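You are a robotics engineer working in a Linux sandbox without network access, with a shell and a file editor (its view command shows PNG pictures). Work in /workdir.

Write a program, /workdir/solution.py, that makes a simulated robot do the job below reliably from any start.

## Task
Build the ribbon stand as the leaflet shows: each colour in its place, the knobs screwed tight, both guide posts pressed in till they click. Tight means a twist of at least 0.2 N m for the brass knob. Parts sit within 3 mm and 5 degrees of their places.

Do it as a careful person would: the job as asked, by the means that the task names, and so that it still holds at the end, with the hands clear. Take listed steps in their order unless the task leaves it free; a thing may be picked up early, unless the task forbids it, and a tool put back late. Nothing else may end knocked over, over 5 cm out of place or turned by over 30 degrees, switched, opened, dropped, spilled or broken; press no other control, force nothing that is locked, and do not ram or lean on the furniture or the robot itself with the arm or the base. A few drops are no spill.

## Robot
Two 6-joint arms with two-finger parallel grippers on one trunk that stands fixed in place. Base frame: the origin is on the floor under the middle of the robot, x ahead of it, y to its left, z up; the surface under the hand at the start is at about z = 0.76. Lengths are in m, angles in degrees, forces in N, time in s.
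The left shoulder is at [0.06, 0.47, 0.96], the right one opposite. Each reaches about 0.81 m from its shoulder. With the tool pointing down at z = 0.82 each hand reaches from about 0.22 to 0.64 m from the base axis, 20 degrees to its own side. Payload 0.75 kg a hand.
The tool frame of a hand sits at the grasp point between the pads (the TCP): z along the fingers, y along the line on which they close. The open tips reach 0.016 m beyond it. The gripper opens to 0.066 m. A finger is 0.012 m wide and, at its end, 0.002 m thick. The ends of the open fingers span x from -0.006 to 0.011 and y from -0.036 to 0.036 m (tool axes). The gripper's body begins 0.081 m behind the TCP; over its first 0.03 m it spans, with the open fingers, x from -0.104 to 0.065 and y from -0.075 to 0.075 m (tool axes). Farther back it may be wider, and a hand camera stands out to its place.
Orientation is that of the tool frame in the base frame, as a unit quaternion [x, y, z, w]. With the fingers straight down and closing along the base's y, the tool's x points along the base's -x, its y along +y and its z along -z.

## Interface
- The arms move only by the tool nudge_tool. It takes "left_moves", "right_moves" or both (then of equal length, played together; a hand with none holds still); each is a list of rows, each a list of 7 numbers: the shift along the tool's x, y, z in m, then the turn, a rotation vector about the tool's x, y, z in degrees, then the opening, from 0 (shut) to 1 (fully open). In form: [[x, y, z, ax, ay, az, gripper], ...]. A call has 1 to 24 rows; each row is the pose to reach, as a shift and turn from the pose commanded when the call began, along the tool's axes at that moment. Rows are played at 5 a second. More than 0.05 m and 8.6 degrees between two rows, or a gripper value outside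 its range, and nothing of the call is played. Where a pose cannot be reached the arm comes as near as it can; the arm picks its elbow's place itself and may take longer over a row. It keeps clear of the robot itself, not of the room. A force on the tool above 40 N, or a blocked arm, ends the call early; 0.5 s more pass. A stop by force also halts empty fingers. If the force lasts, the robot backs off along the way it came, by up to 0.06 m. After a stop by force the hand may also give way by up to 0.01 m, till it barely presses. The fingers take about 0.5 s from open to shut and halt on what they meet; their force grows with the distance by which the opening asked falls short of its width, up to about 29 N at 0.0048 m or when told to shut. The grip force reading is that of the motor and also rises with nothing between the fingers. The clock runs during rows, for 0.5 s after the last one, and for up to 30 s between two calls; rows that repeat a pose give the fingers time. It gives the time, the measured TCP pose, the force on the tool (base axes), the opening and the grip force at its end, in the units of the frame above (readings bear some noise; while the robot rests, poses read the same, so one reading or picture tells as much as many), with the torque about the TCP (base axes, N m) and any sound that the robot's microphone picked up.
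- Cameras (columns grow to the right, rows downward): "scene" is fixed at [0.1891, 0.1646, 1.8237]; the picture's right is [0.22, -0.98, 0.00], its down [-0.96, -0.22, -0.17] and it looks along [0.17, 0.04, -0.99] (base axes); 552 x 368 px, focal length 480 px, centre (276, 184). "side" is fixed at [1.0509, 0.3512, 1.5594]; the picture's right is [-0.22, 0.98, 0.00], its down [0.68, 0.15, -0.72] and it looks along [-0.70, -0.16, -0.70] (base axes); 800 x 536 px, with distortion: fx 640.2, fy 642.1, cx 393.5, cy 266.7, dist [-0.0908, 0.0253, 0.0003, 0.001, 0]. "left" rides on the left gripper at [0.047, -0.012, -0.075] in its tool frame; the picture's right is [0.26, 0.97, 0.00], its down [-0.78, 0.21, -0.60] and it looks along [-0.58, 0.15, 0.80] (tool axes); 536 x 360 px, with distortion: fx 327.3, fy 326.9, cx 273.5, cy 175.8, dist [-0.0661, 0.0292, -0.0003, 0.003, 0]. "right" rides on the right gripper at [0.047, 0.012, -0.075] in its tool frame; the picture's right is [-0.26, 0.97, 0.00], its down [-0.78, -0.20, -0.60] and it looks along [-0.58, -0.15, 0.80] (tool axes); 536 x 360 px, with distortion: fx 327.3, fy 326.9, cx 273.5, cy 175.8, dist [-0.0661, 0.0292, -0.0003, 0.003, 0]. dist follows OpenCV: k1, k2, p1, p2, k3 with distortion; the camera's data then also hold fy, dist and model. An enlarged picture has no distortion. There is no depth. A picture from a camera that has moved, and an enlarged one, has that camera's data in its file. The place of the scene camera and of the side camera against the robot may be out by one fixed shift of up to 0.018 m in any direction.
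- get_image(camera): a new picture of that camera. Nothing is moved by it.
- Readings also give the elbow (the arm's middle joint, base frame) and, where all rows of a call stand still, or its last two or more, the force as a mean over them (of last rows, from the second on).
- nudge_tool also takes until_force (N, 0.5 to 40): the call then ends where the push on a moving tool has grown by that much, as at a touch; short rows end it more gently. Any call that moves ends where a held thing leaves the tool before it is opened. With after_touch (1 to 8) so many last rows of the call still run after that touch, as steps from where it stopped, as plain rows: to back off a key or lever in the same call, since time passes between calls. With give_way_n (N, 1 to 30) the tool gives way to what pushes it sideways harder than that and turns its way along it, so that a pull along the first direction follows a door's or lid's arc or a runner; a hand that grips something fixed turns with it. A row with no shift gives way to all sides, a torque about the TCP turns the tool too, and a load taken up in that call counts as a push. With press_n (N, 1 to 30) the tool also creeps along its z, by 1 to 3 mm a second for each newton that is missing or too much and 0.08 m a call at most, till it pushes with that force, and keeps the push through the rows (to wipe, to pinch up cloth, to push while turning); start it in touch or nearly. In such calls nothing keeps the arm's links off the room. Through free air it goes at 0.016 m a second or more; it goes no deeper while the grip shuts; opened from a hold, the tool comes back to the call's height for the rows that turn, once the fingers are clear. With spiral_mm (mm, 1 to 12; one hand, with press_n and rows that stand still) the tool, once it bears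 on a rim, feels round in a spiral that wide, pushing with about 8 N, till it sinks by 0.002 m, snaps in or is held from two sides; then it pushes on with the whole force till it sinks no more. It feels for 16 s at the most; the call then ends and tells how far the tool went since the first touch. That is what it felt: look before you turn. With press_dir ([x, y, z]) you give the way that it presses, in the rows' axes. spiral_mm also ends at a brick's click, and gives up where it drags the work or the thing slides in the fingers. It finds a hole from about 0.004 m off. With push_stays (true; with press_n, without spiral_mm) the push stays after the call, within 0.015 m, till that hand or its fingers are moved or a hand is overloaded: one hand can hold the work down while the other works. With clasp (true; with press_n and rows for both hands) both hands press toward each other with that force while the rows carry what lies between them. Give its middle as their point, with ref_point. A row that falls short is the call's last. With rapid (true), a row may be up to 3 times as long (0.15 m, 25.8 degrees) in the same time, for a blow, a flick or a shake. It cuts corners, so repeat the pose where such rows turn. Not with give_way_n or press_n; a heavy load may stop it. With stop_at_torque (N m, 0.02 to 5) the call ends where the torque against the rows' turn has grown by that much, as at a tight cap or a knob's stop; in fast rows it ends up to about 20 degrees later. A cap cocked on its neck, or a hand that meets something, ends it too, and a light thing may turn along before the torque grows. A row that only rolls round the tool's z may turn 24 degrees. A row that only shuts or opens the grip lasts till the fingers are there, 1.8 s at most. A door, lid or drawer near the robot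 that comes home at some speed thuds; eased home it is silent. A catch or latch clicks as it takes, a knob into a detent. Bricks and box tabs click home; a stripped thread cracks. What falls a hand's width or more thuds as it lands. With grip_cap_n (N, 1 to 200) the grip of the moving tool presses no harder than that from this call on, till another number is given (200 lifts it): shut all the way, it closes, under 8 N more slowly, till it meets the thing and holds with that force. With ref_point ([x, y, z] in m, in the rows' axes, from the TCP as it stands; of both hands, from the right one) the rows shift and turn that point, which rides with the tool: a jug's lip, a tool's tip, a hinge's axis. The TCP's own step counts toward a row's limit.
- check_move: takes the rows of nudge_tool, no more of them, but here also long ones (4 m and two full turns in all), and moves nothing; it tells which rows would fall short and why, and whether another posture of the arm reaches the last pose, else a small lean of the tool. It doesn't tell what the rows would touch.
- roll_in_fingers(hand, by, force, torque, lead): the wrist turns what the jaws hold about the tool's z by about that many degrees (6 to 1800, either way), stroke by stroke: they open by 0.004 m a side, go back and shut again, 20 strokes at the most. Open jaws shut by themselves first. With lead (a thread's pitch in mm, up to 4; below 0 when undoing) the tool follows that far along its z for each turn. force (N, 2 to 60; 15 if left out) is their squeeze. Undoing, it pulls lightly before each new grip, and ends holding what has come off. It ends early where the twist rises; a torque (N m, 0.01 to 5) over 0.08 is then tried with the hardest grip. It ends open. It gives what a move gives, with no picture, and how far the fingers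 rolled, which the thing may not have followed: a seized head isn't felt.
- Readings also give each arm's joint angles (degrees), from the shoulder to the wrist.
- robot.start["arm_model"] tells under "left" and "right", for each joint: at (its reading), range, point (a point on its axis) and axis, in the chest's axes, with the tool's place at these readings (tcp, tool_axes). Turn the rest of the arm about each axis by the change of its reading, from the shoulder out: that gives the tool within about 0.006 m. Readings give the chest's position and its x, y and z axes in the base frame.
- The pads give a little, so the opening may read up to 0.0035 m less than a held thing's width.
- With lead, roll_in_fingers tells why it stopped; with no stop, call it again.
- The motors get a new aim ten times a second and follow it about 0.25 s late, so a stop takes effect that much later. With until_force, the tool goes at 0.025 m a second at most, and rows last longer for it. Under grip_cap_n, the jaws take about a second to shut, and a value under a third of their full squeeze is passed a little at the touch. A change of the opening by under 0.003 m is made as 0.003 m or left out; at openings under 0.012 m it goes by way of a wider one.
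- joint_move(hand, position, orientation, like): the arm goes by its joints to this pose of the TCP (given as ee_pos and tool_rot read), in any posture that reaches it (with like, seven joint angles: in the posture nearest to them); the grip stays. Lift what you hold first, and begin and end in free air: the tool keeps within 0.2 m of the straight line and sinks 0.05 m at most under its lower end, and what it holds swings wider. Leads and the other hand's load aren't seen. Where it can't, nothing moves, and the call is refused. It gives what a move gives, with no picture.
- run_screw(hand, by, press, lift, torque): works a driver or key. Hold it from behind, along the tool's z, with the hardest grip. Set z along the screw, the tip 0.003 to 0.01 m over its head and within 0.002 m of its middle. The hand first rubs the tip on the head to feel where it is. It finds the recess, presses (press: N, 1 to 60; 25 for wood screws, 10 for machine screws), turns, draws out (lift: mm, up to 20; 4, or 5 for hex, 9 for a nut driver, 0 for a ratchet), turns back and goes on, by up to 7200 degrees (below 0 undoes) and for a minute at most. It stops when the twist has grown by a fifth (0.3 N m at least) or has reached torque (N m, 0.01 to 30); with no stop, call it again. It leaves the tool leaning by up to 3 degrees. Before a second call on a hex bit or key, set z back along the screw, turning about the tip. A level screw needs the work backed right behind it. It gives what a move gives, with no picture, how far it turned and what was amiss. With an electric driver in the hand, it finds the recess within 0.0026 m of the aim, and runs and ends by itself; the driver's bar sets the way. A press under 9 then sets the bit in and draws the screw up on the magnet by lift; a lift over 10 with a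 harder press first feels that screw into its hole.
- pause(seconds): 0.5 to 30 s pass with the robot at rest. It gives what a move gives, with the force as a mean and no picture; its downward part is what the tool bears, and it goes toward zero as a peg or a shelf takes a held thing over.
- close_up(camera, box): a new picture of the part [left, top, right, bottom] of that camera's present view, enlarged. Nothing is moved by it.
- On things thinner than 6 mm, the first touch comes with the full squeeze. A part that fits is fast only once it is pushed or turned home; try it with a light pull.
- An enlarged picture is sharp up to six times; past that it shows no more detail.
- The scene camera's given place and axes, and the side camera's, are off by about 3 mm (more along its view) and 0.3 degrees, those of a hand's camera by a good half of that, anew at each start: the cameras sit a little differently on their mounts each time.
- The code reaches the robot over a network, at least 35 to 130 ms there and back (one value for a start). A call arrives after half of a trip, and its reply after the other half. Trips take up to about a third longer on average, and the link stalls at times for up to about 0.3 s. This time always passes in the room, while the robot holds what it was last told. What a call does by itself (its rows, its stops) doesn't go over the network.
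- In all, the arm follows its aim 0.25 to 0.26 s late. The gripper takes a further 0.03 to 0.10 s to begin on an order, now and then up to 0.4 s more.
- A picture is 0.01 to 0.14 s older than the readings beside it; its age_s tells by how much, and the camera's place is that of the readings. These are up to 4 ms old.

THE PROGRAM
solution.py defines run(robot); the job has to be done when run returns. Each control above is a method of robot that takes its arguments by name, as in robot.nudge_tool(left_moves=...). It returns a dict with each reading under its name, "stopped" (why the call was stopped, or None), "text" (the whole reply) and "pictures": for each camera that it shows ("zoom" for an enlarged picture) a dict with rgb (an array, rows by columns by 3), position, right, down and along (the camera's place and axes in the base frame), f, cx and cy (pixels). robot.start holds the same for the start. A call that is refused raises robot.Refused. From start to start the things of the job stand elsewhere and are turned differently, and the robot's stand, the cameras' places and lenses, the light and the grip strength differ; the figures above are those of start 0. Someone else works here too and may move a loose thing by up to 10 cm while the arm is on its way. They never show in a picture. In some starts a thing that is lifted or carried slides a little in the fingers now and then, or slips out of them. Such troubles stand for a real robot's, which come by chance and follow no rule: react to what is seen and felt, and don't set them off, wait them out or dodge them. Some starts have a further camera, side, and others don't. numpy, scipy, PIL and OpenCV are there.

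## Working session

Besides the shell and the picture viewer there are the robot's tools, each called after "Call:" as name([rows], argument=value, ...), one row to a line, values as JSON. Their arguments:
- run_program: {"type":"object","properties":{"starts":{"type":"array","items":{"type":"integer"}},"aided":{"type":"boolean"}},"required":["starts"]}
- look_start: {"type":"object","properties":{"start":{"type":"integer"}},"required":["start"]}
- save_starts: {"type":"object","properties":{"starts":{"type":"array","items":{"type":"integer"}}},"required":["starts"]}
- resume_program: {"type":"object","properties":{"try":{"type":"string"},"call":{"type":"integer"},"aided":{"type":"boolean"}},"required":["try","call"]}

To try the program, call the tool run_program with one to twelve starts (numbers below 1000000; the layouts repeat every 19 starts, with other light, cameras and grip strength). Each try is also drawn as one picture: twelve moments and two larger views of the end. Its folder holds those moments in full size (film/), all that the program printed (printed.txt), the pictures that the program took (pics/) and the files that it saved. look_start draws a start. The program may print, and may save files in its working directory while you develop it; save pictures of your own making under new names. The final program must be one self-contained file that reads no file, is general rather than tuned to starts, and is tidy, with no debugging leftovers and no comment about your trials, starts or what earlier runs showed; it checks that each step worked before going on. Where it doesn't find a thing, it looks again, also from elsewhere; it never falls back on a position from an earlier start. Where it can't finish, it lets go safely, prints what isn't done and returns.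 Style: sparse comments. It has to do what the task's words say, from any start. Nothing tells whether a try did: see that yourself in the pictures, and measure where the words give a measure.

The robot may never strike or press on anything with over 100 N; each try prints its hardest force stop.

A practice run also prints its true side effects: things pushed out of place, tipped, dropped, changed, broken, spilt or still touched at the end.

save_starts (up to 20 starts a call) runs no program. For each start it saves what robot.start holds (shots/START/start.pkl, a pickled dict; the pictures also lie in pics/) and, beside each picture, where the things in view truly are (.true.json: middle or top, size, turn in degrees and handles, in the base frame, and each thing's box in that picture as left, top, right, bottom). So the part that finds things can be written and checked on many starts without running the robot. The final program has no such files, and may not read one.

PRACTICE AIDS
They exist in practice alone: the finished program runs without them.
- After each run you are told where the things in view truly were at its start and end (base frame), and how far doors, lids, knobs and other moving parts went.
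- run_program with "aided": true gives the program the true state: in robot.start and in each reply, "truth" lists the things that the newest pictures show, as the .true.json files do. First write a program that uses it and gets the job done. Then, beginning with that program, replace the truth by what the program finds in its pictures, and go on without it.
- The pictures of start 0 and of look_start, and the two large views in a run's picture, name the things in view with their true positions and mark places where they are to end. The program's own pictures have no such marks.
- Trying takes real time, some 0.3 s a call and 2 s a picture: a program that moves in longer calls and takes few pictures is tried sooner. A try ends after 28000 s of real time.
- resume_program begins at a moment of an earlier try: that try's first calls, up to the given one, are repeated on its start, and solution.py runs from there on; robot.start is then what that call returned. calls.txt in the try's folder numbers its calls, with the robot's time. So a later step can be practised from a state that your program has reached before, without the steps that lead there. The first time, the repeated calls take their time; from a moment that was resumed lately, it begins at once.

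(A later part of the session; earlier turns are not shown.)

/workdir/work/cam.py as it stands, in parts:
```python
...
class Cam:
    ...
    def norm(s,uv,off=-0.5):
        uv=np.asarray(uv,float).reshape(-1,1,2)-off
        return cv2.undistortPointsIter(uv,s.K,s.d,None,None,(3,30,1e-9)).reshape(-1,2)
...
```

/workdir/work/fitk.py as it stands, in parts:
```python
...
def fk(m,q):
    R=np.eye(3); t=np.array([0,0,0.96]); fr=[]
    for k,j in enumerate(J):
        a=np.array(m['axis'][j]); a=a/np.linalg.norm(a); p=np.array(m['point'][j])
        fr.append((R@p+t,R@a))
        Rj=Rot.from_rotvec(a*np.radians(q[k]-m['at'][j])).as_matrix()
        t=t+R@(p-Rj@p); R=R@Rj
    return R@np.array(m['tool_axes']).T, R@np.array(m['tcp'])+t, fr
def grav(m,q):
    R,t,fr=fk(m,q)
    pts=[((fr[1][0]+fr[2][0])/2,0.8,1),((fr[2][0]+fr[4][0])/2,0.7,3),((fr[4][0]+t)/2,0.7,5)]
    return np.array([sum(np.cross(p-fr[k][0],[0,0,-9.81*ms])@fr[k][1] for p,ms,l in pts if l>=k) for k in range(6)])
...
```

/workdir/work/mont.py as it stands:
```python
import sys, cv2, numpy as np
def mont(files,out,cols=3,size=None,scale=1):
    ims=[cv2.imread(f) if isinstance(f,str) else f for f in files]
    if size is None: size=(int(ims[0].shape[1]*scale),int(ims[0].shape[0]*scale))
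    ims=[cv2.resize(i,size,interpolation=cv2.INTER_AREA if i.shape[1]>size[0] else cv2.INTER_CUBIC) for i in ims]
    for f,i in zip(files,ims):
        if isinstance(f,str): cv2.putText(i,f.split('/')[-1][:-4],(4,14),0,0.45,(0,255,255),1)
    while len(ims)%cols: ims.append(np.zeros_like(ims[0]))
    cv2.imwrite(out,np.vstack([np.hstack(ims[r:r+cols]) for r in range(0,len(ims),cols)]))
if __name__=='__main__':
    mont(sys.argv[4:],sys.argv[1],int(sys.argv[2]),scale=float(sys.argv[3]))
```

```bash
cd /workdir; python3 - <<'E'
import pickle,numpy as np
np.set_printoptions(precision=2,suppress=True,linewidth=200)
L=pickle.load(open('runs/006_start13/log.pkl','rb'))
for t,qc,q,p,r in L:
    if t[0]!='j' or t=='jm': print(t,q-qc,(np.array(r['left_ee_pos'])-p)*1000,r['left_contact_force'])
for j in range(6):
    S=[l for l in L if l[0]==f'j{j}']
    print(j,np.array([l[2][j]-l[1][j] for l in S])); print('   all at end',S[-1][2]-S[-1][1])
E
```

```text
jm [-0.27  0.06  0.85  0.02  0.33 -0.5 ] [-2.9  4.4 -4.8] [-8.8, 6.8, -1.7]
pause [-0.2   0.24  0.68  0.08  0.41 -0.44] [-2.9  3.5 -5.3] [-9.2, 5.9, -1.7]
pause [-0.19  0.19  0.73  0.11  0.25 -0.44] [-2.7  3.2 -5.2] [-8.4, 6.2, -1.9]
pause [-0.19  0.36  0.48  0.11  0.33 -0.44] [-2.   2.7 -5.2] [-6.6, 3.8, -0.3]
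pause [-0.15  0.39  0.37  0.14  0.25 -0.4 ] [-1.6  1.9 -4.9] [-5.2, 3.3, -0.5]
still [-0.15  0.42  0.35  0.14  0.24 -0.4 ] [-1.5  1.8 -5. ] [-4.7, 2.7, 0.3]
still [-0.14  0.43  0.33  0.14  0.25 -0.39] [-1.5  1.7 -5. ] [-3.6, 2.1, -0.3]
still [-0.14  0.45  0.31  0.14  0.26 -0.4 ] [-1.4  1.7 -5. ] [-3.2, 3.7, -0.1]
still [-0.13  0.46  0.29  0.14  0.26 -0.39] [-1.4  1.6 -5. ] [-3.7, 3.7, 0.1]
dz-0.04 n1 [-0.2  -0.03  0.23  0.    0.22 -0.54] [-0.7  2.3 -0.9] [0.8, -0.9, 3.6]
pause [-0.19 -0.05  0.56  0.01 -0.1  -0.54] [-1.2  2.6 -2.4] [0.4, -2.6, 4.0]
dz-0.04 n1 [-0.26  0.35 -0.21  0.01  0.27 -0.49] [ 1.   1.7 -1.7] [0.5, -2.1, 3.8]
pause [-0.24  0.56 -0.14  0.08  0.09 -0.5 ] [ 0.8  1.4 -3.6] [0.7, -1.2, 4.6]
dz0.04 n1 [-0.26  2.58  0.79  0.01 -0.32 -0.49] [ -2.5   4.1 -23.5] [-0.2, -1.4, -5.7]
pause [-0.25  2.46  0.66  0.01 -0.08 -0.48] [ -2.6   4.1 -22. ] [0.0, -1.1, -4.8]
dz0.04 n1 [-0.25  2.33  1.16  0.04 -0.6  -0.49] [ -1.3   3.1 -23.7] [0.2, 0.0, -5.8]
pause [-0.25  2.27  0.88  0.04 -0.26 -0.49] [ -1.2   3.  -21.8] [1.6, -0.9, -5.3]
dz-0.04 n3 [-0.24  0.5  -0.14 -0.03  0.22 -0.35] [ 0.9  1.7 -3.1] [2.9, -1.0, 4.8]
pause [-0.25  0.49  0.03 -0.03  0.05 -0.35] [ 0.7  1.9 -3.9] [1.8, -0.8, 2.6]
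dz-0.04 n3 [-0.25  0.32 -0.28  0.01  0.37 -0.37] [ 1.   1.6 -1.1] [2.1, -0.8, 3.5]
pause [-0.25  0.36 -0.16  0.01  0.21 -0.37] [ 0.9  1.7 -2. ] [1.6, -0.5, 3.9]
dz0.04 n3 [-0.24  2.53  0.86  0.01 -0.34 -0.36] [ -2.8   4.1 -23.5] [-0.5, -0.1, -6.0]
pause [-0.28  2.44  0.76  0.11 -0.22 -0.43] [ -2.7   4.  -22.3] [0.1, -0.7, -5.3]
dz0.04 n3 [-0.23  2.57  0.6   0.01 -0.11 -0.35] [ -0.6   2.5 -22.6] [0.6, 0.7, -5.6]
pause [-0.3   2.51  0.53  0.1  -0.05 -0.43] [ -0.4   2.6 -21.8] [0.6, 0.1, -5.3]
dz-0.04 n8 [-0.27  0.63 -0.    0.04  0.04 -0.4 ] [ 0.8  1.8 -4.8] [3.5, -2.2, 4.0]
pause [-0.3   0.63  0.16  0.11 -0.03 -0.44] [ 0.3  2.1 -5.6] [3.4, -0.9, 4.2]
dz-0.04 n8 [-0.23  0.23 -0.13  0.01  0.32 -0.35] [ 0.5  1.8 -1.1] [1.8, -1.1, 4.6]
pause [-0.26  0.27 -0.14  0.08  0.37 -0.4 ] [ 0.3  1.9 -1.4] [1.1, -1.3, 3.8]
dz0.04 n8 [-0.26  2.52  0.84  0.08 -0.22 -0.4 ] [ -3.1   4.2 -23.3] [-0.6, 1.0, -6.5]
pause [-0.26  2.46  0.73  0.11 -0.2  -0.41] [ -2.7   3.8 -22.3] [1.7, -0.6, -5.0]
dz0.04 n8 [-0.18  2.59  0.74  0.08 -0.18 -0.19] [ -1.3   2.2 -23.5] [1.7, 1.9, -6.0]
pause [-0.22  2.43  0.66  0.11 -0.11 -0.24] [ -1.1   2.3 -21.9] [-0.2, 0.5, -6.1]
0 [-0.28 -0.26 -0.25 -0.31 -0.26 -0.06  0.14  0.21  0.12  0.2   0.23  0.17  0.17  0.33  0.42  0.13  0.1   0.09 -0.14 -0.21 -0.28 -0.12 -0.1  -0.23]
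   all at end [-0.23  0.54  0.48  0.05  0.06 -0.01]
1 [ 0.34  0.35  0.17  0.23  0.16 -0.01  0.35  0.65  0.87  1.11  1.36  1.57  1.83  2.    2.25  2.41  2.2   2.33  1.92  1.69  1.42  1.13  0.87  0.62]
   all at end [-0.15  0.62  0.58 -0.11 -0.15 -0.13]
2 [ 0.33  0.18 -0.    0.15  0.08  0.18  0.57  0.75  0.93  0.89  0.83  0.64  0.77  0.8   0.98  0.82  0.73  0.54  0.29  0.42  0.16  0.24  0.08  0.1 ]
   all at end [-0.2   0.74  0.1   0.01 -0.02 -0.2 ]
3 [-0.33 -0.18 -0.09  0.08 -0.42 -0.37  0.14  0.31  0.29  0.44  0.32  0.47  0.45  0.37  0.45  0.37  0.22  0.46 -0.04  0.04 -0.13 -0.12 -0.19 -0.05]
   all at end [-0.11  0.81  0.49 -0.05 -0.15 -0.21]
4 [-0.5  -0.33 -0.27 -0.19 -0.37 -0.16  0.11  0.51  0.44  0.13  0.34  0.1  -0.09  0.17  0.42  0.01 -0.07  0.23 -0.26 -0.29 -0.39 -0.55 -0.4  -0.36]
   all at end [-0.14  0.83  0.51 -0.02 -0.36 -0.25]
5 [-0.53 -0.23 -0.62 -0.32 -0.71 -0.41  0.09  0.13  0.18  0.29  0.11  0.16 -0.14  0.14  0.19  0.23  0.28 -0.29 -0.55 -0.49 -0.66 -0.38 -0.76 -0.51]
   all at end [-0.16  0.88  0.46  0.02 -0.1  -0.51]
```

```bash
cd /workdir; cat > work/calt.py <<'E'
import pickle,sys,cv2,numpy as np,time
sys.argv,args=sys.argv[:1],sys.argv[1:]
exec(open('work/fitk.py').read())
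run=args[0]
am,log=pickle.load(open(f'runs/{run}/log.pkl','rb'))
feats,pairs=pickle.load(open(f'work/match_{run}.pkl','rb'))
cams=[Cam(p) for k,s,p in log]
Qs={i:np.array(s[k+'_joint angles'])[J] for i,(k,s,p) in enumerate(log) if k in('left','right')}
F={i:fk(am[log[i][0]],Qs[i]) for i in Qs}
def pose(i,x):
    k=log[i][0]; c=cams[i]
    if k.startswith('scene'): return Rot.from_rotvec(np.radians(x[33:36])).as_matrix()@c.R, c.t+x[30:33]/1000
    y=x[:15] if k=='left' else x[15:30]
    R1,t1,_=fk(am[k],Qs[i]+y[:6]); dR=R1@F[i][0].T
    return dR@c.R@Rot.from_rotvec(np.radians(y[9:12])).as_matrix(), t1+dR@(c.t-F[i][1])+R1@y[6:9]/1000+y[12:15]/1000
sig=np.r_[[3]*6,[2,2,3],[.2]*3,[.5]*3]; sig=np.r_[sig,sig,[12]*3,[.3]*3,2]
def solve(idx,maxn=40):
    rng=np.random.default_rng(0)
    A=[];B=[];na=[];nb=[]
    pos={i:k for k,i in enumerate(idx)}
    for i,j,a,b in pairs:
        if i in pos and j in pos and not(log[i][0]=='scenezoom'==log[j][0]):
            s=rng.permutation(len(a))[:maxn]
            A+=[pos[i]]*len(s);B+=[pos[j]]*len(s)
            na.append(cams[i].norm(feats[i][1][a[s]])); nb.append(cams[j].norm(feats[j][1][b[s]]))
    A=np.array(A);B=np.array(B); na=np.c_[np.vstack(na),np.ones(len(A))]; nb=np.c_[np.vstack(nb),np.ones(len(A))]
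    def res(x):
        P=[pose(i,x) for i in idx]; R=np.array([p[0] for p in P]); T=np.array([p[1] for p in P])
        ra=np.einsum('nij,nj->ni',R[A],na); rb=np.einsum('nij,nj->ni',R[B],nb)
        z=0.76+x[36]/1000
        d=(T[A]+ra*((z-T[A,2])/ra[:,2])[:,None]-T[B]-rb*((z-T[B,2])/rb[:,2])[:,None])[:,:2]*1000
        e=(ra/ra[:,2:]-rb/rb[:,2:])[:,:2]; e/=np.linalg.norm(e,axis=1,keepdims=True)+1e-9
        return np.r_[d[:,0]*e[:,1]-d[:,1]*e[:,0],(d*e).sum(1)]
    x=np.zeros(37); n=len(A)
    for sc in (20,10,5,3,2,1,1,.6,.6,.6,.6,.6):
        r=res(x); Jm=np.array([(res(x+d)-r)/0.01 for d in np.eye(37)*0.01]).T
        w=1/(1+(r/sc)**2)**2/sc**2; w[n:]*=1/(1+(r[:n]/sc)**2)**2; w*=0.2
        x-=np.linalg.solve(Jm.T@(Jm*w[:,None])+np.diag(sig**-2.),Jm.T@(w*r)+x/sig**2)
    print(n,'med',np.median(abs(r[:n])).round(2),'L',x[:15],'\n   R',x[15:30],'\n   S',x[30:])
    return x
sc=[i for i,l in enumerate(log) if l[0]=='scenezoom']
L=[i for i in Qs if log[i][0]=='left']; Rr=[i for i in Qs if log[i][0]=='right']
t=time.time(); x0=solve(sc+L+Rr,15); print(time.time()-t)
Lm=[i for i in L if log[i][1]['cmd'] is not None]; Rm=[i for i in Rr if log[i][1]['cmd'] is not None]
for k in range(4):
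    x=solve(sc+Lm[k::4]+Rm[k%2::2])
    for h,I,o in(('left',L,0),('right',Rr,15)):
        d=np.array([fk(am[h],Qs[i]+x[o:o+6])[1]+x[o+12:o+15]/1000-fk(am[h],Qs[i]+x0[o:o+6])[1]-x0[o+12:o+15]/1000 for i in I])*1000
        c=np.array([pose(i,x)[1]-pose(i,x0)[1] for i in I])*1000
        a=np.degrees([Rot.from_matrix(pose(i,x)[0]@pose(i,x0)[0].T).magnitude() for i in I])
        print('    ',h,'tcp',d.mean(0),d.std(0),'cam',c.mean(0),c.std(0),a.mean().round(2))
E
python3 work/calt.py 005_start13; python3 work/calt.py 005_start0 | head -12
```

```text
19817 med 0.5 L [ 0.81  0.25 -0.46 -3.77  0.91 -2.84 -0.05 -1.46 -3.01  0.07  0.06  0.11  0.07 -0.25 -0.08] 
   R [ 1.58 -0.16  0.47 -3.15 -2.77 -1.41  0.32  0.06  0.17 -0.11 -0.04 -0.04 -0.08  0.24  0.16] 
   S [  4.04   8.22 -12.29  -0.19   0.21   0.48  -0.85]
6.142467737197876
2711 med 0.49 L [ 0.87  0.04 -0.29 -3.73  0.88 -2.94 -0.01 -1.02 -3.27  0.08  0.05  0.07  0.06 -0.08 -0.06] 
   R [ 1.62 -0.23  0.61 -3.13 -2.9  -1.41  0.16  0.03 -0.1  -0.12 -0.03 -0.03 -0.06  0.06  0.07] 
   S [  2.35  10.51 -14.18  -0.26   0.13   0.38   0.21]
     left tcp [-0.75 -0.12  0.5 ] [0.16 0.33 0.33] cam [-0.86  0.3   0.75] [0.37 0.41 0.37] 0.15
     right tcp [-0.42 -0.11 -0.21] [0.04 0.09 0.07] cam [-0.41 -0.28  0.04] [0.09 0.18 0.08] 0.09
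3374 med 0.48 L [ 0.81  0.16 -0.53 -3.76  1.13 -2.86 -0.42 -1.22 -3.85  0.15  0.06  0.08  0.08 -0.52  0.03] 
   R [ 1.63 -0.27  0.39 -3.03 -2.59 -1.41  0.59  0.24 -1.02 -0.1  -0.04 -0.04 -0.08  0.51 -0.07] 
   S [  2.92   7.01 -12.74  -0.14   0.17   0.48   0.97]
     left tcp [-0.33 -0.18  0.92] [0.08 0.19 0.2 ] cam [-0.11 -0.1   1.83] [0.2  0.34 0.18] 0.13
     right tcp [-0.59  0.63  0.99] [0.15 0.12 0.14] cam [-0.79  0.53  2.18] [0.19 0.22 0.19] 0.11
3163 med 0.41 L [ 0.89  0.02 -0.37 -3.76  0.91 -2.94  0.42 -1.05 -3.05  0.01  0.04  0.05  0.07 -0.1  -0.07] 
   R [ 1.61 -0.19  0.47 -3.11 -2.77 -1.42  0.18  0.04 -0.19 -0.12 -0.02 -0.03 -0.07  0.09  0.07] 
   S [ -0.04   4.74 -13.09  -0.03   0.03   0.43   0.35]
     left tcp [-0.48 -0.24  1.03] [0.23 0.19 0.37] cam [-0.92  0.2   0.97] [0.49 0.46 0.44] 0.23
     right tcp [-0.19  0.05  0.12] [0.05 0.03 0.03] cam [-0.16 -0.08  0.47] [0.07 0.15 0.04] 0.05
2297 med 0.46 L [ 0.89  0.15 -0.42 -3.8   0.88 -2.9   0.27 -1.04 -3.05  0.03  0.04  0.06  0.06 -0.18  0.05] 
   R [ 1.54 -0.11  0.34 -3.05 -2.6  -1.41  0.14  0.16 -1.92  0.   -0.05 -0.05 -0.07  0.16 -0.03] 
   S [  2.    10.1  -11.34  -0.25   0.13   0.41   0.04]
     left tcp [-0.19 -0.27  0.56] [0.22 0.09 0.15] cam [-0.5   0.1   0.53] [0.48 0.29 0.2 ] 0.18
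     right tcp [ 0.1  -0.09  0.01] [0.08 0.07 0.06] cam [ 0.06 -0.22  2.11] [0.22 0.36 0.13] 0.21
22673 med 0.39 L [ 0.08  0.12 -0.14  1.04 -0.56 -3.14  1.47 -2.03  0.88  0.12 -0.05  0.1  -0.09  1.84 -0.28] 
   R [-1.16 -0.15  0.54  2.31  0.62 -0.87  0.4  -1.05  1.39  0.   -0.13 -0.11  0.08 -1.83  0.47] 
   S [  3.01  -1.11 -13.77   0.14   0.06  -0.49  -2.7 ]
6.572726249694824
2111 med 0.43 L [-0.14  0.02  0.1   1.02 -0.79 -3.18  1.53 -2.    0.93  0.12 -0.03  0.02 -0.05  0.2   0.1 ] 
   R [-1.4   0.03  0.21  2.36  0.97 -0.89  0.62 -1.41  1.84 -0.08 -0.11 -0.08  0.04 -0.2   0.11] 
   S [  3.     0.47 -12.78  -0.01   0.01  -0.25  -2.98]
     left tcp [ 0.1  -0.35 -0.14] [0.97 0.27 0.13] cam [ 0.   -0.45 -0.24] [0.96 0.31 0.15] 0.26
     right tcp [ 1.5   0.88 -0.08] [0.2  0.31 0.17] cam [ 1.59  1.01 -0.48] [0.19 0.39 0.22] 0.3
2400 med 0.5 L [ 0.03  0.17 -0.08  1.06 -0.63 -3.31  1.42 -1.69  0.38  0.14 -0.04  0.   -0.08  0.5   0.07] 
   R [-1.23 -0.    0.39  2.29  0.81 -0.78 -0.02 -0.7  -0.39  0.1  -0.2  -0.15  0.08 -0.5   0.09] 
   S [  2.94  -2.6  -14.65   0.16   0.05  -0.46  -2.11]
```

```bash
cd /workdir; cat > work/fitk3.py <<'E'
import pickle,sys,cv2,numpy as np
sys.argv,args=sys.argv[:1],sys.argv[1:]
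exec(open('work/fitk.py').read())
for run in args:
    am,out=pickle.load(open(f'work/ba_{run}.pkl','rb'))
    h='left'; m=am[h]; D=[o for o in out if o[0]==h and o[5]>200]
    Q=np.array([np.array(o[1][h+'_joint angles'])[J] for o in D])
    F=[fk(m,q) for q in Q]; C=[Cam(o[2]) for o in D]; G=np.array([grav(m,q) for q in Q])
    for name,use in (('base',[0,0,0]),('+grav',[1,0,0]),('+len',[0,1,0]),('+ecc',[0,0,1]),('all',[1,1,1])):
        def res(x):
            r=[]
            for o,q,f,c,g in zip(D,Q,F,C,G):
                gg=np.array([0,x[19]*g[1],x[20]*g[2],0,x[21]*g[4],0])*use[0]
                ec=(x[24:30]*np.sin(np.radians(q))+x[30:36]*np.cos(np.radians(q)))*use[2]
                R1,t1,fr=fk(m,q+x[:6]+gg+ec)
                t1=t1+use[1]*(x[22]*(fr[2][0]-fr[1][0])+x[23]*(fr[4][0]-fr[2][0]))/300
                dR=R1@f[0].T
                Rm=Rot.from_rotvec(np.radians(x[12:15])).as_matrix()
                Rc=dR@c.R@Rm; tc=t1+dR@(c.t-f[1])+x[6:9]/1000+R1@x[9:12]/1000
                Rg=Rot.from_rotvec(np.radians(x[16:19])).as_matrix()
                Tt=Rg@(o[4]-[0.4,0.2,0.76])*(1+x[15]/100)+[0.4,0.2,0.76]
                r.append(np.r_[(Tt-tc)*1000,np.degrees(Rot.from_matrix(Rg@o[3]@Rc.T).as_rotvec())*4])
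            return np.r_[np.ravel(r),x*0.03,x[9:12]*0.1,x[12:15]*1.5,x[16:19]*0.7,x[24:]*0.5]
        s=least_squares(res,np.zeros(36),loss='soft_l1',f_scale=0.5)
        r=s.fun[:len(D)*6].reshape(-1,6)
        print(run,name,'rms mm',r[:,:3].std(0),'deg',r[:,3:].std(0)/4,'\n     off',s.x[:6],'shift',s.x[6:9],'mount',s.x[9:15],'sc',s.x[15].round(2),'G',s.x[16:19],'g',s.x[19:22],'len',s.x[22:24], s.x[24:] if use[2] else '')
E
python3 work/fitk3.py 005_start13 005_start0
```

```text
005_start13 base rms mm [0.37 0.29 0.43] deg [0.06 0.07 0.05] 
     off [ 1.36 -0.27 -0.43 -3.77  1.08 -2.97] shift [ 0.38 -4.49 -3.24] mount [ 0.59 -1.22 -3.32  0.01  0.07  0.06] sc 0.22 G [-0.24 -0.36 -0.06] g [0. 0. 0.] len [0. 0.] 
005_start13 +grav rms mm [0.37 0.29 0.42] deg [0.06 0.07 0.05] 
     off [ 1.36 -0.34 -0.42 -3.78  1.15 -2.97] shift [ 0.39 -4.59 -3.84] mount [ 0.57 -1.22 -3.58  0.02  0.07  0.06] sc 0.21 G [-0.23 -0.37 -0.06] g [ 0.01 -0.01 -0.18] len [0. 0.] 
005_start13 +len rms mm [0.37 0.29 0.42] deg [0.06 0.07 0.05] 
     off [ 1.35 -0.28 -0.45 -3.77  1.11 -2.97] shift [ 5.49 -8.55 -6.41] mount [-0.14 -1.02 -5.07  0.01  0.07  0.06] sc -1.29 G [-0.24 -0.36 -0.05] g [-0. -0. -0.] len [-4.4 -4.6] 
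005_start13 +ecc rms mm [0.35 0.3  0.41] deg [0.06 0.07 0.04] 
     off [ 1.22 -0.26 -0.44 -3.77  1.12 -2.95] shift [ 0.4  -4.6  -3.49] mount [ 0.6  -1.21 -3.41  0.02  0.07  0.06] sc 0.23 G [-0.22 -0.38 -0.04] g [-0. -0.  0.] len [-0. -0.] [ 0.06  0.06  0.    0.08  0.03  0.02  0.15 -0.06 -0.03 -0.01 -0.07 -0.01]
005_start13 all rms mm [0.35 0.29 0.39] deg [0.06 0.07 0.04] 
     off [ 1.21 -0.6   0.01 -3.77  1.51 -2.96] shift [ 4.69 -7.94 -8.3 ] mount [-0.   -1.03 -5.62  0.02  0.07  0.06] sc -1.03 G [-0.22 -0.37 -0.04] g [ 0.11 -0.18 -0.42] len [-3.   -3.94] [ 0.06 -0.73  0.04  0.07 -0.26  0.02  0.16 -0.21  0.15 -0.01  0.04 -0.01]
005_start0 base rms mm [0.21 0.24 0.36] deg [0.05 0.05 0.02] 
     off [-0.37  0.05 -0.15  1.03 -0.53 -3.23] shift [-4.81 -0.55  1.17] mount [ 1.5  -2.25  0.58  0.11  0.03  0.04] sc 0.2 G [-0.01  0.08 -0.05] g [0. 0. 0.] len [0. 0.] 
005_start0 +grav rms mm [0.21 0.24 0.36] deg [0.05 0.05 0.03] 
     off [-0.37  0.01 -0.2   1.03 -0.51 -3.22] shift [-4.79 -0.6   1.02] mount [ 1.49 -2.24  0.58  0.11  0.03  0.04] sc 0.19 G [-0.    0.08 -0.05] g [ 0.    0.01 -0.03] len [0. 0.] 
005_start0 +len rms mm [0.21 0.24 0.35] deg [0.05 0.05 0.02] 
     off [-0.37  0.04 -0.18  1.03 -0.51 -3.22] shift [ 1.5  -5.49 -2.72] mount [ 0.61 -1.98 -1.63  0.11  0.03  0.04] sc -1.64 G [-0.01  0.08 -0.05] g [-0. -0. -0.] len [-5.39 -5.58] 
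005_start0 +ecc rms mm [0.21 0.23 0.35] deg [0.05 0.05 0.03] 
     off [-0.42 -0.08 -0.01  1.02 -0.65 -3.22] shift [-4.69 -0.65  1.25] mount [ 1.51 -2.24  0.63  0.12  0.03  0.04] sc 0.17 G [-0.    0.08 -0.05] g [ 0.  0. -0.] len [-0. -0.] [ 0.02 -0.   -0.1   0.03  0.07 -0.    0.06  0.11  0.06  0.    0.05 -0.  ]
005_start0 all rms mm [0.21 0.23 0.34] deg [0.05 0.05 0.03] 
     off [-0.42  0.18 -0.29  1.02 -0.62 -3.22] shift [ 1.71 -5.66 -1.67] mount [ 0.6  -1.96 -1.38  0.12  0.03  0.04] sc -1.7 G [-0.    0.08 -0.05] g [-0.09  0.13 -0.19] len [-5.69 -5.53] [ 0.02  0.5  -0.13  0.03 -0.05 -0.    0.06  0.23  0.05  0.    0.06 -0.  ]
```

```bash
mkdir -p /workdir/src; cd /workdir; cat > src/a_core.py <<'E'
"""Builds the ribbon stand: spacer rings, wide reels, narrow reels, top bar, knobs, guide posts."""
import itertools

import cv2
import numpy as np

TABLE = 0.76
WORK_AREA = (0.22, 0.66, -0.36, 0.92)
UP = np.array([0.0, 0.0, 1.0])


class Trouble(Exception):
    """A step that did not work."""


# ---------------------------------------------------------------- geometry

def unit(v):
    v = np.asarray(v, float)
    return v / np.maximum(np.linalg.norm(v, axis=-1, keepdims=True), 1e-12)


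def rot(vector):
    return cv2.Rodrigues(np.asarray(vector, float))[0]


def rotvec(R):
    axis = np.array([R[2, 1] - R[1, 2], R[0, 2] - R[2, 0], R[1, 0] - R[0, 1]]) / 2
    sin, cos = np.linalg.norm(axis), (np.trace(R) - 1) / 2
    if cos < -0.99:
        return cv2.Rodrigues(np.ascontiguousarray(R))[0].ravel()
    return axis * (np.arctan2(sin, cos) / max(sin, 1e-12))


def turn(axis, degrees):
    return rot(unit(axis) * np.radians(degrees))


def angle(a, b):
    return float(np.degrees(np.arccos(np.clip(unit(a) @ unit(b), -1, 1))))


def swing(a, b):
    """The shortest rotation that takes direction a to b."""
    axis = np.cross(a, b)
    if np.linalg.norm(axis) < 1e-9:
        axis = np.cross(a, [0.3, 0.5, 0.8])
    return turn(axis, angle(a, b))


def heading(degrees):
    return np.array([np.cos(np.radians(degrees)), np.sin(np.radians(degrees)), 0.0])


def bearing(v):
    return float(np.degrees(np.arctan2(v[1], v[0])))


def wrap(degrees, period=360):
    return (degrees + period / 2) % period - period / 2


def pose(R=None, p=(0, 0, 0)):
    T = np.eye(4)
    T[:3, :3] = np.eye(3) if R is None else R
    T[:3, 3] = p
    return T


def inverse(T):
    return pose(T[:3, :3].T, -T[:3, :3].T @ T[:3, 3])


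def apply(T, points):
    return np.asarray(points, float) @ T[:3, :3].T + T[:3, 3]


def shifted(T, shift):
    return pose(T[:3, :3], T[:3, 3] + shift)


def raised(T, height):
    return shifted(T, UP * height)


def blend(A, B, s):
    R = rot(s * rotvec(B[:3, :3] @ A[:3, :3].T)) @ A[:3, :3]
    return pose(R, A[:3, 3] + s * (B[:3, 3] - A[:3, 3]))


def gap(A, B):
    return np.linalg.norm(A[:3, 3] - B[:3, 3]), np.degrees(np.linalg.norm(rotvec(B[:3, :3] @ A[:3, :3].T)))


def squared(R):
    u, _, vt = np.linalg.svd(np.asarray(R, float))
    return u @ vt


def hand_rotation(yaw, lean=0.0, towards=None):
    """Fingers down, the camera looking along yaw, then the fingertips swung towards a bearing."""
    towards = yaw if towards is None else towards
    return turn(heading(towards - 90), lean) @ turn(UP, yaw) @ np.diag([-1.0, 1.0, -1.0])


# ---------------------------------------------------------------- pictures

class Picture:
    """A picture with its camera; T is the camera's pose, with axes right, down and along."""

    def __init__(self, data):
        self.rgb = np.ascontiguousarray(data["rgb"])
        self.given = pose(squared(np.array([data["right"], data["down"], data["along"]]).T), data["position"])
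        self.T = self.given
        self.f = float(data["f"])
        self.centre = np.array([data["cx"], data["cy"]], float) - 0.5
        self.arm = self.joints = self.opening = None

    @property
    def eye(self):
        return self.T[:3, 3]

    @property
    def size(self):
        return np.array(self.rgb.shape[1::-1])

    def project(self, points):
        local = (np.asarray(points, float) - self.eye) @ self.T[:3, :3]
        return self.f * local[..., :2] / np.maximum(local[..., 2:], 1e-4) + self.centre

    def local_rays(self, pixels):
        xy = (np.asarray(pixels, float) - self.centre) / self.f
        return np.concatenate([xy, np.ones_like(xy[..., :1])], -1)

    def on_level(self, pixels, z):
        rays = self.local_rays(pixels) @ self.T[:3, :3].T
        return self.eye + rays * (z - self.eye[2]) / np.minimum(rays[..., 2:], -0.05)

    def shows(self, pixels, margin=0):
        return ((pixels >= margin) & (pixels <= self.size - 1 - margin)).all(-1)

    def sample(self, pixels, image=None):
        pixels = np.asarray(pixels, np.float32)
        return cv2.remap(self.rgb if image is None else image, pixels[..., 0], pixels[..., 1], cv2.INTER_LINEAR)


class Plan:
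    """A picture redrawn as seen from straight above, true to scale at one height."""

    def __init__(self, picture, z, area, step):
        self.z, self.step = z, step
        self.origin = np.array([area[0], area[2]])
        x, y = np.meshgrid(np.arange(area[0], area[1], step), np.arange(area[2], area[3], step))
        self.points = np.stack([x, y, np.full_like(x, z)], -1)
        self.pixels = picture.project(self.points)
        self.rgb = picture.sample(self.pixels)
        self.valid = picture.shows(self.pixels) & self.rgb.any(-1)

    def place(self, pixels):
        xy = self.origin + self.step * np.asarray(pixels, float)
        return np.concatenate([xy, np.full_like(xy[..., :1], self.z)], -1)


# ---------------------------------------------------------------- arms

class Arm:
    """One arm. Poses and joint angles are the true ones, that is the readings plus the calibration."""
    JOINTS = [0, 1, 3, 4, 5, 6]
    FULL = 0.066

    def __init__(self, robot, name):
        self.robot, self.name = robot, name
        model = robot.start["arm_model"][name]
        chest = np.array(robot.start["chest position"])
        self.points = np.array(model["point"])[self.JOINTS] + chest
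        self.axes = unit(np.array(model["axis"])[self.JOINTS])
        self.at = np.array(model["at"])[self.JOINTS]
        self.limits = np.array(model["range"])[self.JOINTS]
        self.tool = pose(squared(np.array(model["tool_axes"]).T), np.array(model["tcp"]) + chest)
        self.shoulder = self.points[1]
        self.offset, self.shift, self.mount = np.zeros(6), np.zeros(3), np.eye(4)
        # How far each joint rests from its command after a move down and after a move up its scale.
        self.lag = np.array([[0.22, 2.2, 0.75, 0.3, 0.25, 0.3], [-0.22, 0.3, 0.05, -0.3, -0.25, -0.3]])
        self.command = None
        self.opening = self.FULL
        self.sounds = ""
        self.read(robot.start)

    def chain(self, q):
        T, origins, axes = np.eye(4), [], []
        for point, axis, change in zip(self.points, self.axes, np.radians(q - self.at)):
            origins.append(T[:3, :3] @ point + T[:3, 3])
            axes.append(T[:3, :3] @ axis)
            R = rot(axis * change)
            T = T @ pose(R, point - R @ point)
        T = T @ self.tool
        return T, np.vstack([np.cross(axes, T[:3, 3] - origins).T, np.array(axes).T])

    def forward(self, q):
        return shifted(self.chain(q)[0], self.shift)

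    def converge(self, T, q):
        for _ in range(40):
            now, jacobian = self.chain(q)
            error = np.r_[T[:3, 3] - now[:3, 3], rotvec(T[:3, :3] @ now[:3, :3].T)]
            if np.abs(error).max() < 1e-6:
                return q
            step = np.linalg.solve(jacobian.T @ jacobian + 1e-7 * np.eye(6), jacobian.T @ error)
            q = q + np.degrees(step) * min(1, 0.4 / np.abs(step).max())
        return None

    def stretch(self, T):
        """The wrist's distance from the shoulder, as a share of the most that it can be."""
        wrist = apply(T @ inverse(self.tool), self.points[4])
        length = np.linalg.norm(np.diff(self.points[[1, 2, 4]], axis=0), axis=1).sum()
        return np.linalg.norm(wrist - self.shoulder) / length

    def solve(self, T, seed=None):
        """Joint angles for a pose, or None where it is out of reach."""
        if self.stretch(T) > 0.994:
            return None
        fresh = seed is None
        if fresh:
            way = bearing(T[:3, 3] - 0.2 * T[:3, 2] - self.shoulder)
            sense = np.sign(self.axes[0, 2])
            upright = swing(T[:3, 2], -UP) @ T[:3, :3]
            seed = np.array([sense * way, 10, 90, 0, 80, sense * wrap(way - bearing(-upright[:, 0]))])
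        q = self.converge(shifted(T, -self.shift), seed)
        if q is None:
            return None
        if fresh:
            q[5] = wrap(q[5])
        read = q - self.offset
        inside = (read > self.limits[:, 0] + 4).all() and (read < self.limits[:, 1] - 4).all()
        return q if inside and q[2] > 20 else None

    def read(self, reply):
        x, y, z, w = unit(reply[self.name + "_tool_rot"])
        R = rot(unit([x, y, z]) * 2 * np.arctan2(np.linalg.norm([x, y, z]), w))
        rough = np.array(reply[self.name + "_joint angles"])[self.JOINTS]
        self.given = pose(R, reply[self.name + "_ee_pos"])
        jacobian = self.chain(rough)[1]
        now = self.chain(rough)[0]
        error = np.r_[self.given[:3, 3] - now[:3, 3], rotvec(R @ now[:3, :3].T)]
        weight = np.r_[[1e4] * 3, [1e3] * 3]
        rows = np.vstack([jacobian * weight[:, None], 500 * np.eye(6)])
        self.reading = rough + np.degrees(np.linalg.lstsq(rows, np.r_[error * weight, np.zeros(6)], rcond=None)[0])
        self.width = reply[self.name + "_width"]
        self.force = np.array(reply[self.name + "_contact_force"])
        self.reply = reply
        return reply

    @property
    def q(self):
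        return self.reading + self.offset

    @property
    def T(self):
        return self.forward(self.q)

    def wait(self, seconds=0.5):
        return self.read(self.robot.pause(seconds=seconds))

    def synchronise(self):
        """Sets the command anew where the arm stands, after a call that has changed it by itself."""
        command = self.reading - self.lag.mean(0)
        T = self.chain(command)[0]
        vector = rotvec(T[:3, :3])
        half = np.linalg.norm(vector) / 2
        self.read(self.robot.joint_move(
            hand=self.name, position=T[:3, 3].tolist(), like=np.insert(command, 2, 0).tolist(),
            orientation=np.r_[unit(vector) * np.sin(half), np.cos(half)].tolist()))
        self.command = command

    def play(self, commands, **options):
        """Sends joint commands as rows, split where a step would be too long."""
        dense, last = [], self.command
        for command in commands:
            distance, degrees = gap(self.chain(last)[0], self.chain(command)[0])
            count = int(max(distance / 0.042, degrees / 7.5, np.abs(command - last).max() / 12)) + 1
            dense += [last + (command - last) * (k + 1) / count for k in range(count)]
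            last = command
        for first in range(0, len(dense), 24):
            part = dense[first:first + 24]
            back = inverse(self.chain(self.command)[0])
            rows = [[*D[:3, 3], *np.degrees(rotvec(D[:3, :3])), self.opening / self.FULL]
                    for D in (back @ self.chain(command)[0] for command in part)]
            reply = self.read(self.robot.nudge_tool(**{self.name + "_moves": np.round(rows, 7).tolist()}, **options))
            self.command = part[-1]
            if reply["stopped"]:
                self.command = None
                break
        return reply

    def follow(self, path, learn=True):
        """Goes through true joint angles, taking up each joint's friction ahead of its way."""
        if self.command is None:
            self.synchronise()
        here, commands = self.q, []
        ahead = self.command - self.reading
        travel = np.zeros(6)
        for q in path:
            step = q - here
            wanted = -np.where(step > 0, self.lag[1], self.lag[0])
            moving = np.abs(step) > 0.025
            travel = np.where(moving, np.where(step * travel > 0, travel, 0) + step, travel)
            ahead = np.where(moving, wanted, ahead)
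            commands.append(q - self.offset + ahead)
            here = np.where(moving, q, here)
        reply = self.play(commands + commands[-1:])
        if learn and not reply["stopped"]:
            seen = self.reading - self.command
            for j in np.nonzero(np.abs(travel) > 0.6)[0]:
                side = int(travel[j] > 0)
                self.lag[side, j] += 0.6 * np.clip(seen[j] - self.lag[side, j], -1, 1)
        return reply

    def line(self, T, step=0.02, start=None, seed=None):
        """Joint angles along the straight way to a pose, or None."""
        start, q = (self.T, self.q) if start is None else (start, seed)
        distance, degrees = gap(start, T)
        count = int(max(distance / step, degrees / 6)) + 1
        path = []
        for k in range(count):
            q = self.solve(blend(start, T, (k + 1) / count), q)
            if q is None:
                return None
            path.append(q)
        return path

    def go(self, T, step=0.02, learn=True):
        path = self.line(T, step)
        if path is None:
            raise Trouble("a pose is out of reach")
        return self.follow(path, learn)

    def grip(self, opening, **options):
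        if self.command is None:
            self.synchronise()
        self.opening = float(np.clip(opening, 0, self.FULL))
        return self.play([self.command] * 3, **options)

    def camera_pose(self, picture):
        correction = self.forward(picture.joints + self.offset) @ inverse(self.chain(picture.joints)[0])
        return correction @ picture.given @ self.mount

    def look(self, box=None):
        width, height = self.robot.start["pictures"][self.name]["rgb"].shape[1::-1]
        box = box or [0, 0, width, height]
        picture = Picture(self.robot.close_up(camera=self.name, box=box)["pictures"]["zoom"])
        picture.arm, picture.joints, picture.opening = self, self.reading, self.width
        picture.T = self.camera_pose(picture)
        return picture
E
cat > work/t_geo.py <<'E'

import pickle, time
np.set_printoptions(precision=2,suppress=True,linewidth=170)
def run(robot):
    L,R=Arm(robot,'left'),Arm(robot,'right')
    def jgo(a,T):
        q=a.solve(T)
        if q is None: print('unreachable',T[:3,3]); return False
        a.follow([q]); print(a.name,(a.T[:3,3]-T[:3,3])*1000,a.q-q); return True
    t=time.time()
    jgo(R,pose(hand_rotation(0),[0.25,-0.55,1.05]))
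    out={}
    for k,(yaw,op) in enumerate(((0,.066),(90,.066),(-90,0.066),(0,0.036),(0,0.0),(90,0.0))):
        L.opening=op
        jgo(L,pose(hand_rotation(yaw),[0.42,0.45,0.98])); L.wait(1)
        s=robot.get_image(camera='side')['pictures']['side']; P=Picture(s); c=P.project([0.42,0.45,1.04])
        out[f'side{k}']=(L.reply,robot.close_up(camera='side',box=[int(c[0]-165),int(c[1]-110),int(c[0]+165),int(c[1]+110)])['pictures']['zoom'])
        r=robot.close_up(camera='left',box=[0,0,536,360]); print(r['text'])
        out[f'hand{k}']=(L.reply,r['pictures']['zoom'])
    out['full']=(L.reply,robot.get_image(camera='left')['pictures']['left'])
    for b in ([0,0,268,180],[100.5,50.25,300.5,150.75],[200,100,260,200]):
        r=robot.close_up(camera='left',box=b); print(r['text'],{k:(v if k!='rgb' else v.shape) for k,v in r['pictures']['zoom'].items()})
    print(time.time()-t)
    pickle.dump(out,open('log.pkl','wb'))
E
cat src/a_core.py work/t_geo.py > solution.py
```

```text
(no output)
```

Call:
run_program(starts=[13])

```text
start 13: the program crashed; ended at 1 s after 2 calls; force stops 0; side effects: none; picture: runs/007_start13/film.png
truly, at the start (base frame, m): ribbon stand base middle [0.472, 0.291, 0.808], turned 25.0 degrees; spacer ring middle [0.507, 0.806, 0.765], turned 127.0 degrees; wide red reel middle [0.342, 0.627, 0.782], turned 0.0 degrees; narrow white reel middle [0.559, 0.125, 0.776], turned -175.0 degrees; spacer ring middle [0.425, 0.713, 0.773], turned 33.0 degrees; wide yellow reel middle [0.363, 0.487, 0.782], turned 7.0 degrees; narrow purple reel middle [0.372, 0.106, 0.776], turned -93.0 degrees; spacer ring middle [0.486, 0.478, 0.771], turned 14.0 degrees; wide green reel middle [0.338, 0.758, 0.782], turned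 37.0 degrees; narrow blue reel middle [0.452, 0.101, 0.776], turned -93.0 degrees; top bar middle [0.494, 0.625, 0.781], turned -90.0 degrees; brass knob middle [0.395, 0.038, 0.778], turned 172.0 degrees; brass knob middle [0.525, -0.053, 0.778], turned -18.0 degrees; brass knob middle [0.515, -0.004, 0.778], turned 96.0 degrees; guide post middle [0.46, -0.005, 0.776], turned -168.0 degrees; guide post middle [0.515, 0.071, 0.776], turned -136.0 degrees
truly, at the end (base frame, m): ribbon stand base middle [0.472, 0.291, 0.808], turned 25.0 degrees; spacer ring middle [0.507, 0.806, 0.765], turned 127.0 degrees; wide red reel middle [0.342, 0.627, 0.782], turned 0.0 degrees; narrow white reel middle [0.559, 0.125, 0.776], turned -175.0 degrees; spacer ring middle [0.425, 0.713, 0.773], turned 33.0 degrees; wide yellow reel middle [0.363, 0.487, 0.782], turned 7.0 degrees; narrow purple reel middle [0.372, 0.106, 0.776], turned -93.0 degrees; spacer ring middle [0.486, 0.478, 0.771], turned 14.0 degrees; wide green reel middle [0.338, 0.758, 0.782], turned 37.0 degrees; narrow blue reel middle [0.452, 0.101, 0.776], turned -93.0 degrees; top bar middle [0.494, 0.625, 0.781], turned -90.0 degrees; brass knob middle [0.395, 0.038, 0.778], turned 172.0 degrees; brass knob middle [0.525, -0.053, 0.778], turned -18.0 degrees; brass knob middle [0.515, -0.004, 0.778], turned 96.0 degrees; guide post middle [0.46, -0.005, 0.776], turned -168.0 degrees; guide post middle [0.515, 0.071, 0.776], turned -136.0 degrees
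Traceback (most recent call last):
  File "solution.py", line 364, in run
    jgo(R,pose(hand_rotation(0),[0.25,-0.55,1.05]))
    ~~~^^^^^^^^^^^^^^^^^^^^^^^^^^^^^^^^^^^^^^^^^^^^
  File "solution.py", line 362, in jgo
    a.follow([q]); print(a.name,(a.T[:3,3]-T[:3,3])*1000,a.q-q); return True
    ~~~~~~~~^^^^^
  File "solution.py", line 310, in follow
    reply = self.play(commands + commands[-1:])
  File "solution.py", line 288, in play
    reply = self.read(self.robot.nudge_tool(**{self.name + "_moves": np.round(rows, 7).tolist()}, **options))
                      ~~~~~~~~~~~~~~~~~~~~~^^^^^^^^^^^^^^^^^^^^^^^^^^^^^^^^^^^^^^^^^^^^^^^^^^^^^^^^^^^^^^^^^
Refused: row 1 steps farther than a row can; nothing moved
```

```bash
cd /workdir; python3 - <<'E'
s=open('src/a_core.py').read()
old=s[s.index("        dense, last = [], self.command\n"):s.index("        for first in range(0, len(dense), 24):")]
new='''        dense, last = [], self.command
        for command in commands:
            for count in itertools.count(int(np.abs(command - last).max() / 10) + 1):
                steps = np.linspace(last, command, count + 1)
                poses = [self.chain(q)[0] for q in steps]
                if (np.array([gap(A, B) for A, B in zip(poses, poses[1:])]) < [0.045, 8]).all():
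                    break
            dense += list(steps[1:])
            last = command
'''
s=s.replace(old,new)
open('src/a_core.py','w').write(s)
E
cat src/a_core.py work/t_geo.py > solution.py
```

```text
(no output)
```

Call:
run_program(starts=[13])

```text
start 13: the program ran to its end; ended at 34 s after 37 calls; force stops 0; side effects: none; picture: runs/008_start13/film.png
truly, at the start (base frame, m): ribbon stand base middle [0.472, 0.291, 0.808], turned 25.0 degrees; spacer ring middle [0.507, 0.806, 0.765], turned 127.0 degrees; wide red reel middle [0.342, 0.627, 0.782], turned 0.0 degrees; narrow white reel middle [0.559, 0.125, 0.776], turned -175.0 degrees; spacer ring middle [0.425, 0.713, 0.773], turned 33.0 degrees; wide yellow reel middle [0.363, 0.487, 0.782], turned 7.0 degrees; narrow purple reel middle [0.372, 0.106, 0.776], turned -93.0 degrees; spacer ring middle [0.486, 0.478, 0.771], turned 14.0 degrees; wide green reel middle [0.338, 0.758, 0.782], turned 37.0 degrees; narrow blue reel middle [0.452, 0.101, 0.776], turned -93.0 degrees; top bar middle [0.494, 0.625, 0.781], turned -90.0 degrees; brass knob middle [0.395, 0.038, 0.778], turned 172.0 degrees; brass knob middle [0.525, -0.053, 0.778], turned -18.0 degrees; brass knob middle [0.515, -0.004, 0.778], turned 96.0 degrees; guide post middle [0.46, -0.005, 0.776], turned -168.0 degrees; guide post middle [0.515, 0.071, 0.776], turned -136.0 degrees
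truly, at the end (base frame, m): ribbon stand base middle [0.472, 0.291, 0.808], turned 25.0 degrees; spacer ring middle [0.507, 0.806, 0.765], turned 127.0 degrees; wide red reel middle [0.342, 0.627, 0.782], turned 0.0 degrees; narrow white reel middle [0.559, 0.125, 0.776], turned -175.0 degrees; spacer ring middle [0.425, 0.713, 0.773], turned 33.0 degrees; wide yellow reel middle [0.363, 0.487, 0.782], turned 7.0 degrees; narrow purple reel middle [0.372, 0.106, 0.776], turned -93.0 degrees; spacer ring middle [0.486, 0.478, 0.771], turned 14.0 degrees; wide green reel middle [0.338, 0.758, 0.782], turned 37.0 degrees; narrow blue reel middle [0.452, 0.101, 0.776], turned -93.0 degrees; top bar middle [0.494, 0.625, 0.781], turned -90.0 degrees; brass knob middle [0.395, 0.038, 0.778], turned 172.0 degrees; brass knob middle [0.525, -0.053, 0.778], turned -18.0 degrees; brass knob middle [0.515, -0.004, 0.778], turned 96.0 degrees; guide post middle [0.46, -0.005, 0.776], turned -168.0 degrees; guide post middle [0.515, 0.071, 0.776], turned -136.0 degrees
right [-3.49 -1.08  5.89] [-0.38 -1.31 -0.23 -0.29  0.42 -0.48]
left [ 1.5  -0.41  1.31] [-0.11 -0.07 -0.17  0.31 -0.21 -0.07]
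0.95 times; it has an f, cx and cy of its own
left [-1.6   0.6   0.11] [-0.05 -0.13  0.14 -0.06  0.26 -0.11]
0.95 times; it has an f, cx and cy of its own
left [-0.1  -0.71 -0.  ] [ 0.22 -0.    0.   -0.2   0.01 -0.03]
0.95 times; it has an f, cx and cy of its own
left [-0.41 -0.3   0.09] [-0.02  0.05 -0.08  0.13  0.23  0.04]
0.95 times; it has an f, cx and cy of its own
left [-1.18  0.09  0.3 ] [-0.06 -0.22  0.22  0.11  0.01 -0.08]
0.95 times; it has an f, cx and cy of its own
left [0.51 0.1  1.7 ] [ 0.14 -0.24 -0.03 -0.29 -0.12  0.06]
0.95 times; it has an f, cx and cy of its own
1.90 times; it has an f, cx and cy of its own {'position': array([0.43, 0.4 , 1.06]), 'right': array([-0.97, -0.25, -0.01]), 'down': array([-0.21,  0.77,  0.6 ]), 'along': array([-0.14,  0.58, -0.8 ]), 'f': 622.0, 'cx': 545.6, 'cy': 348.9, 'age_s': 0.022, 'rgb': (357, 536, 3)}
2.61 times; it has an f, cx and cy of its own {'position': array([0.43, 0.4 , 1.06]), 'right': array([-0.97, -0.25, -0.01]), 'down': array([-0.21,  0.77,  0.6 ]), 'along': array([-0.14,  0.58, -0.8 ]), 'f': 854.3, 'cx': 465.2, 'cy': 379.9, 'age_s': 0.016, 'rgb': (357, 536, 3)}
3.54 times; it has an f, cx and cy of its own {'position': array([0.43, 0.4 , 1.06]), 'right': array([-0.97, -0.25, -0.01]), 'down': array([-0.21,  0.77,  0.6 ]), 'along': array([-0.14,  0.58, -0.8 ]), 'f': 1159.7, 'cx': 423.3, 'cy': 270.9, 'age_s': 0.032, 'rgb': (357, 536, 3)}
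21.371493577957153
```

```bash
cd /workdir; python3 - <<'E'
import pickle,cv2,sys,glob
sys.path.insert(0,'work')
from mont import mont
o=pickle.load(open(sorted(glob.glob('runs/008*/log.pkl'))[-1],'rb'))
mont([o[f'side{k}'][1]['rgb'][:,:,::-1].copy() for k in (0,1,2,5)],'work/a.png',2)
import numpy as np
g=lambda a:(255*(a/255.)**0.6).astype(np.uint8)
mont([g(o[k][1]['rgb'][:,:,::-1]) for k in ('hand0','hand3','hand4','full')],'work/b.png',2,scale=1.5)
E
```

```text
(no output)
```

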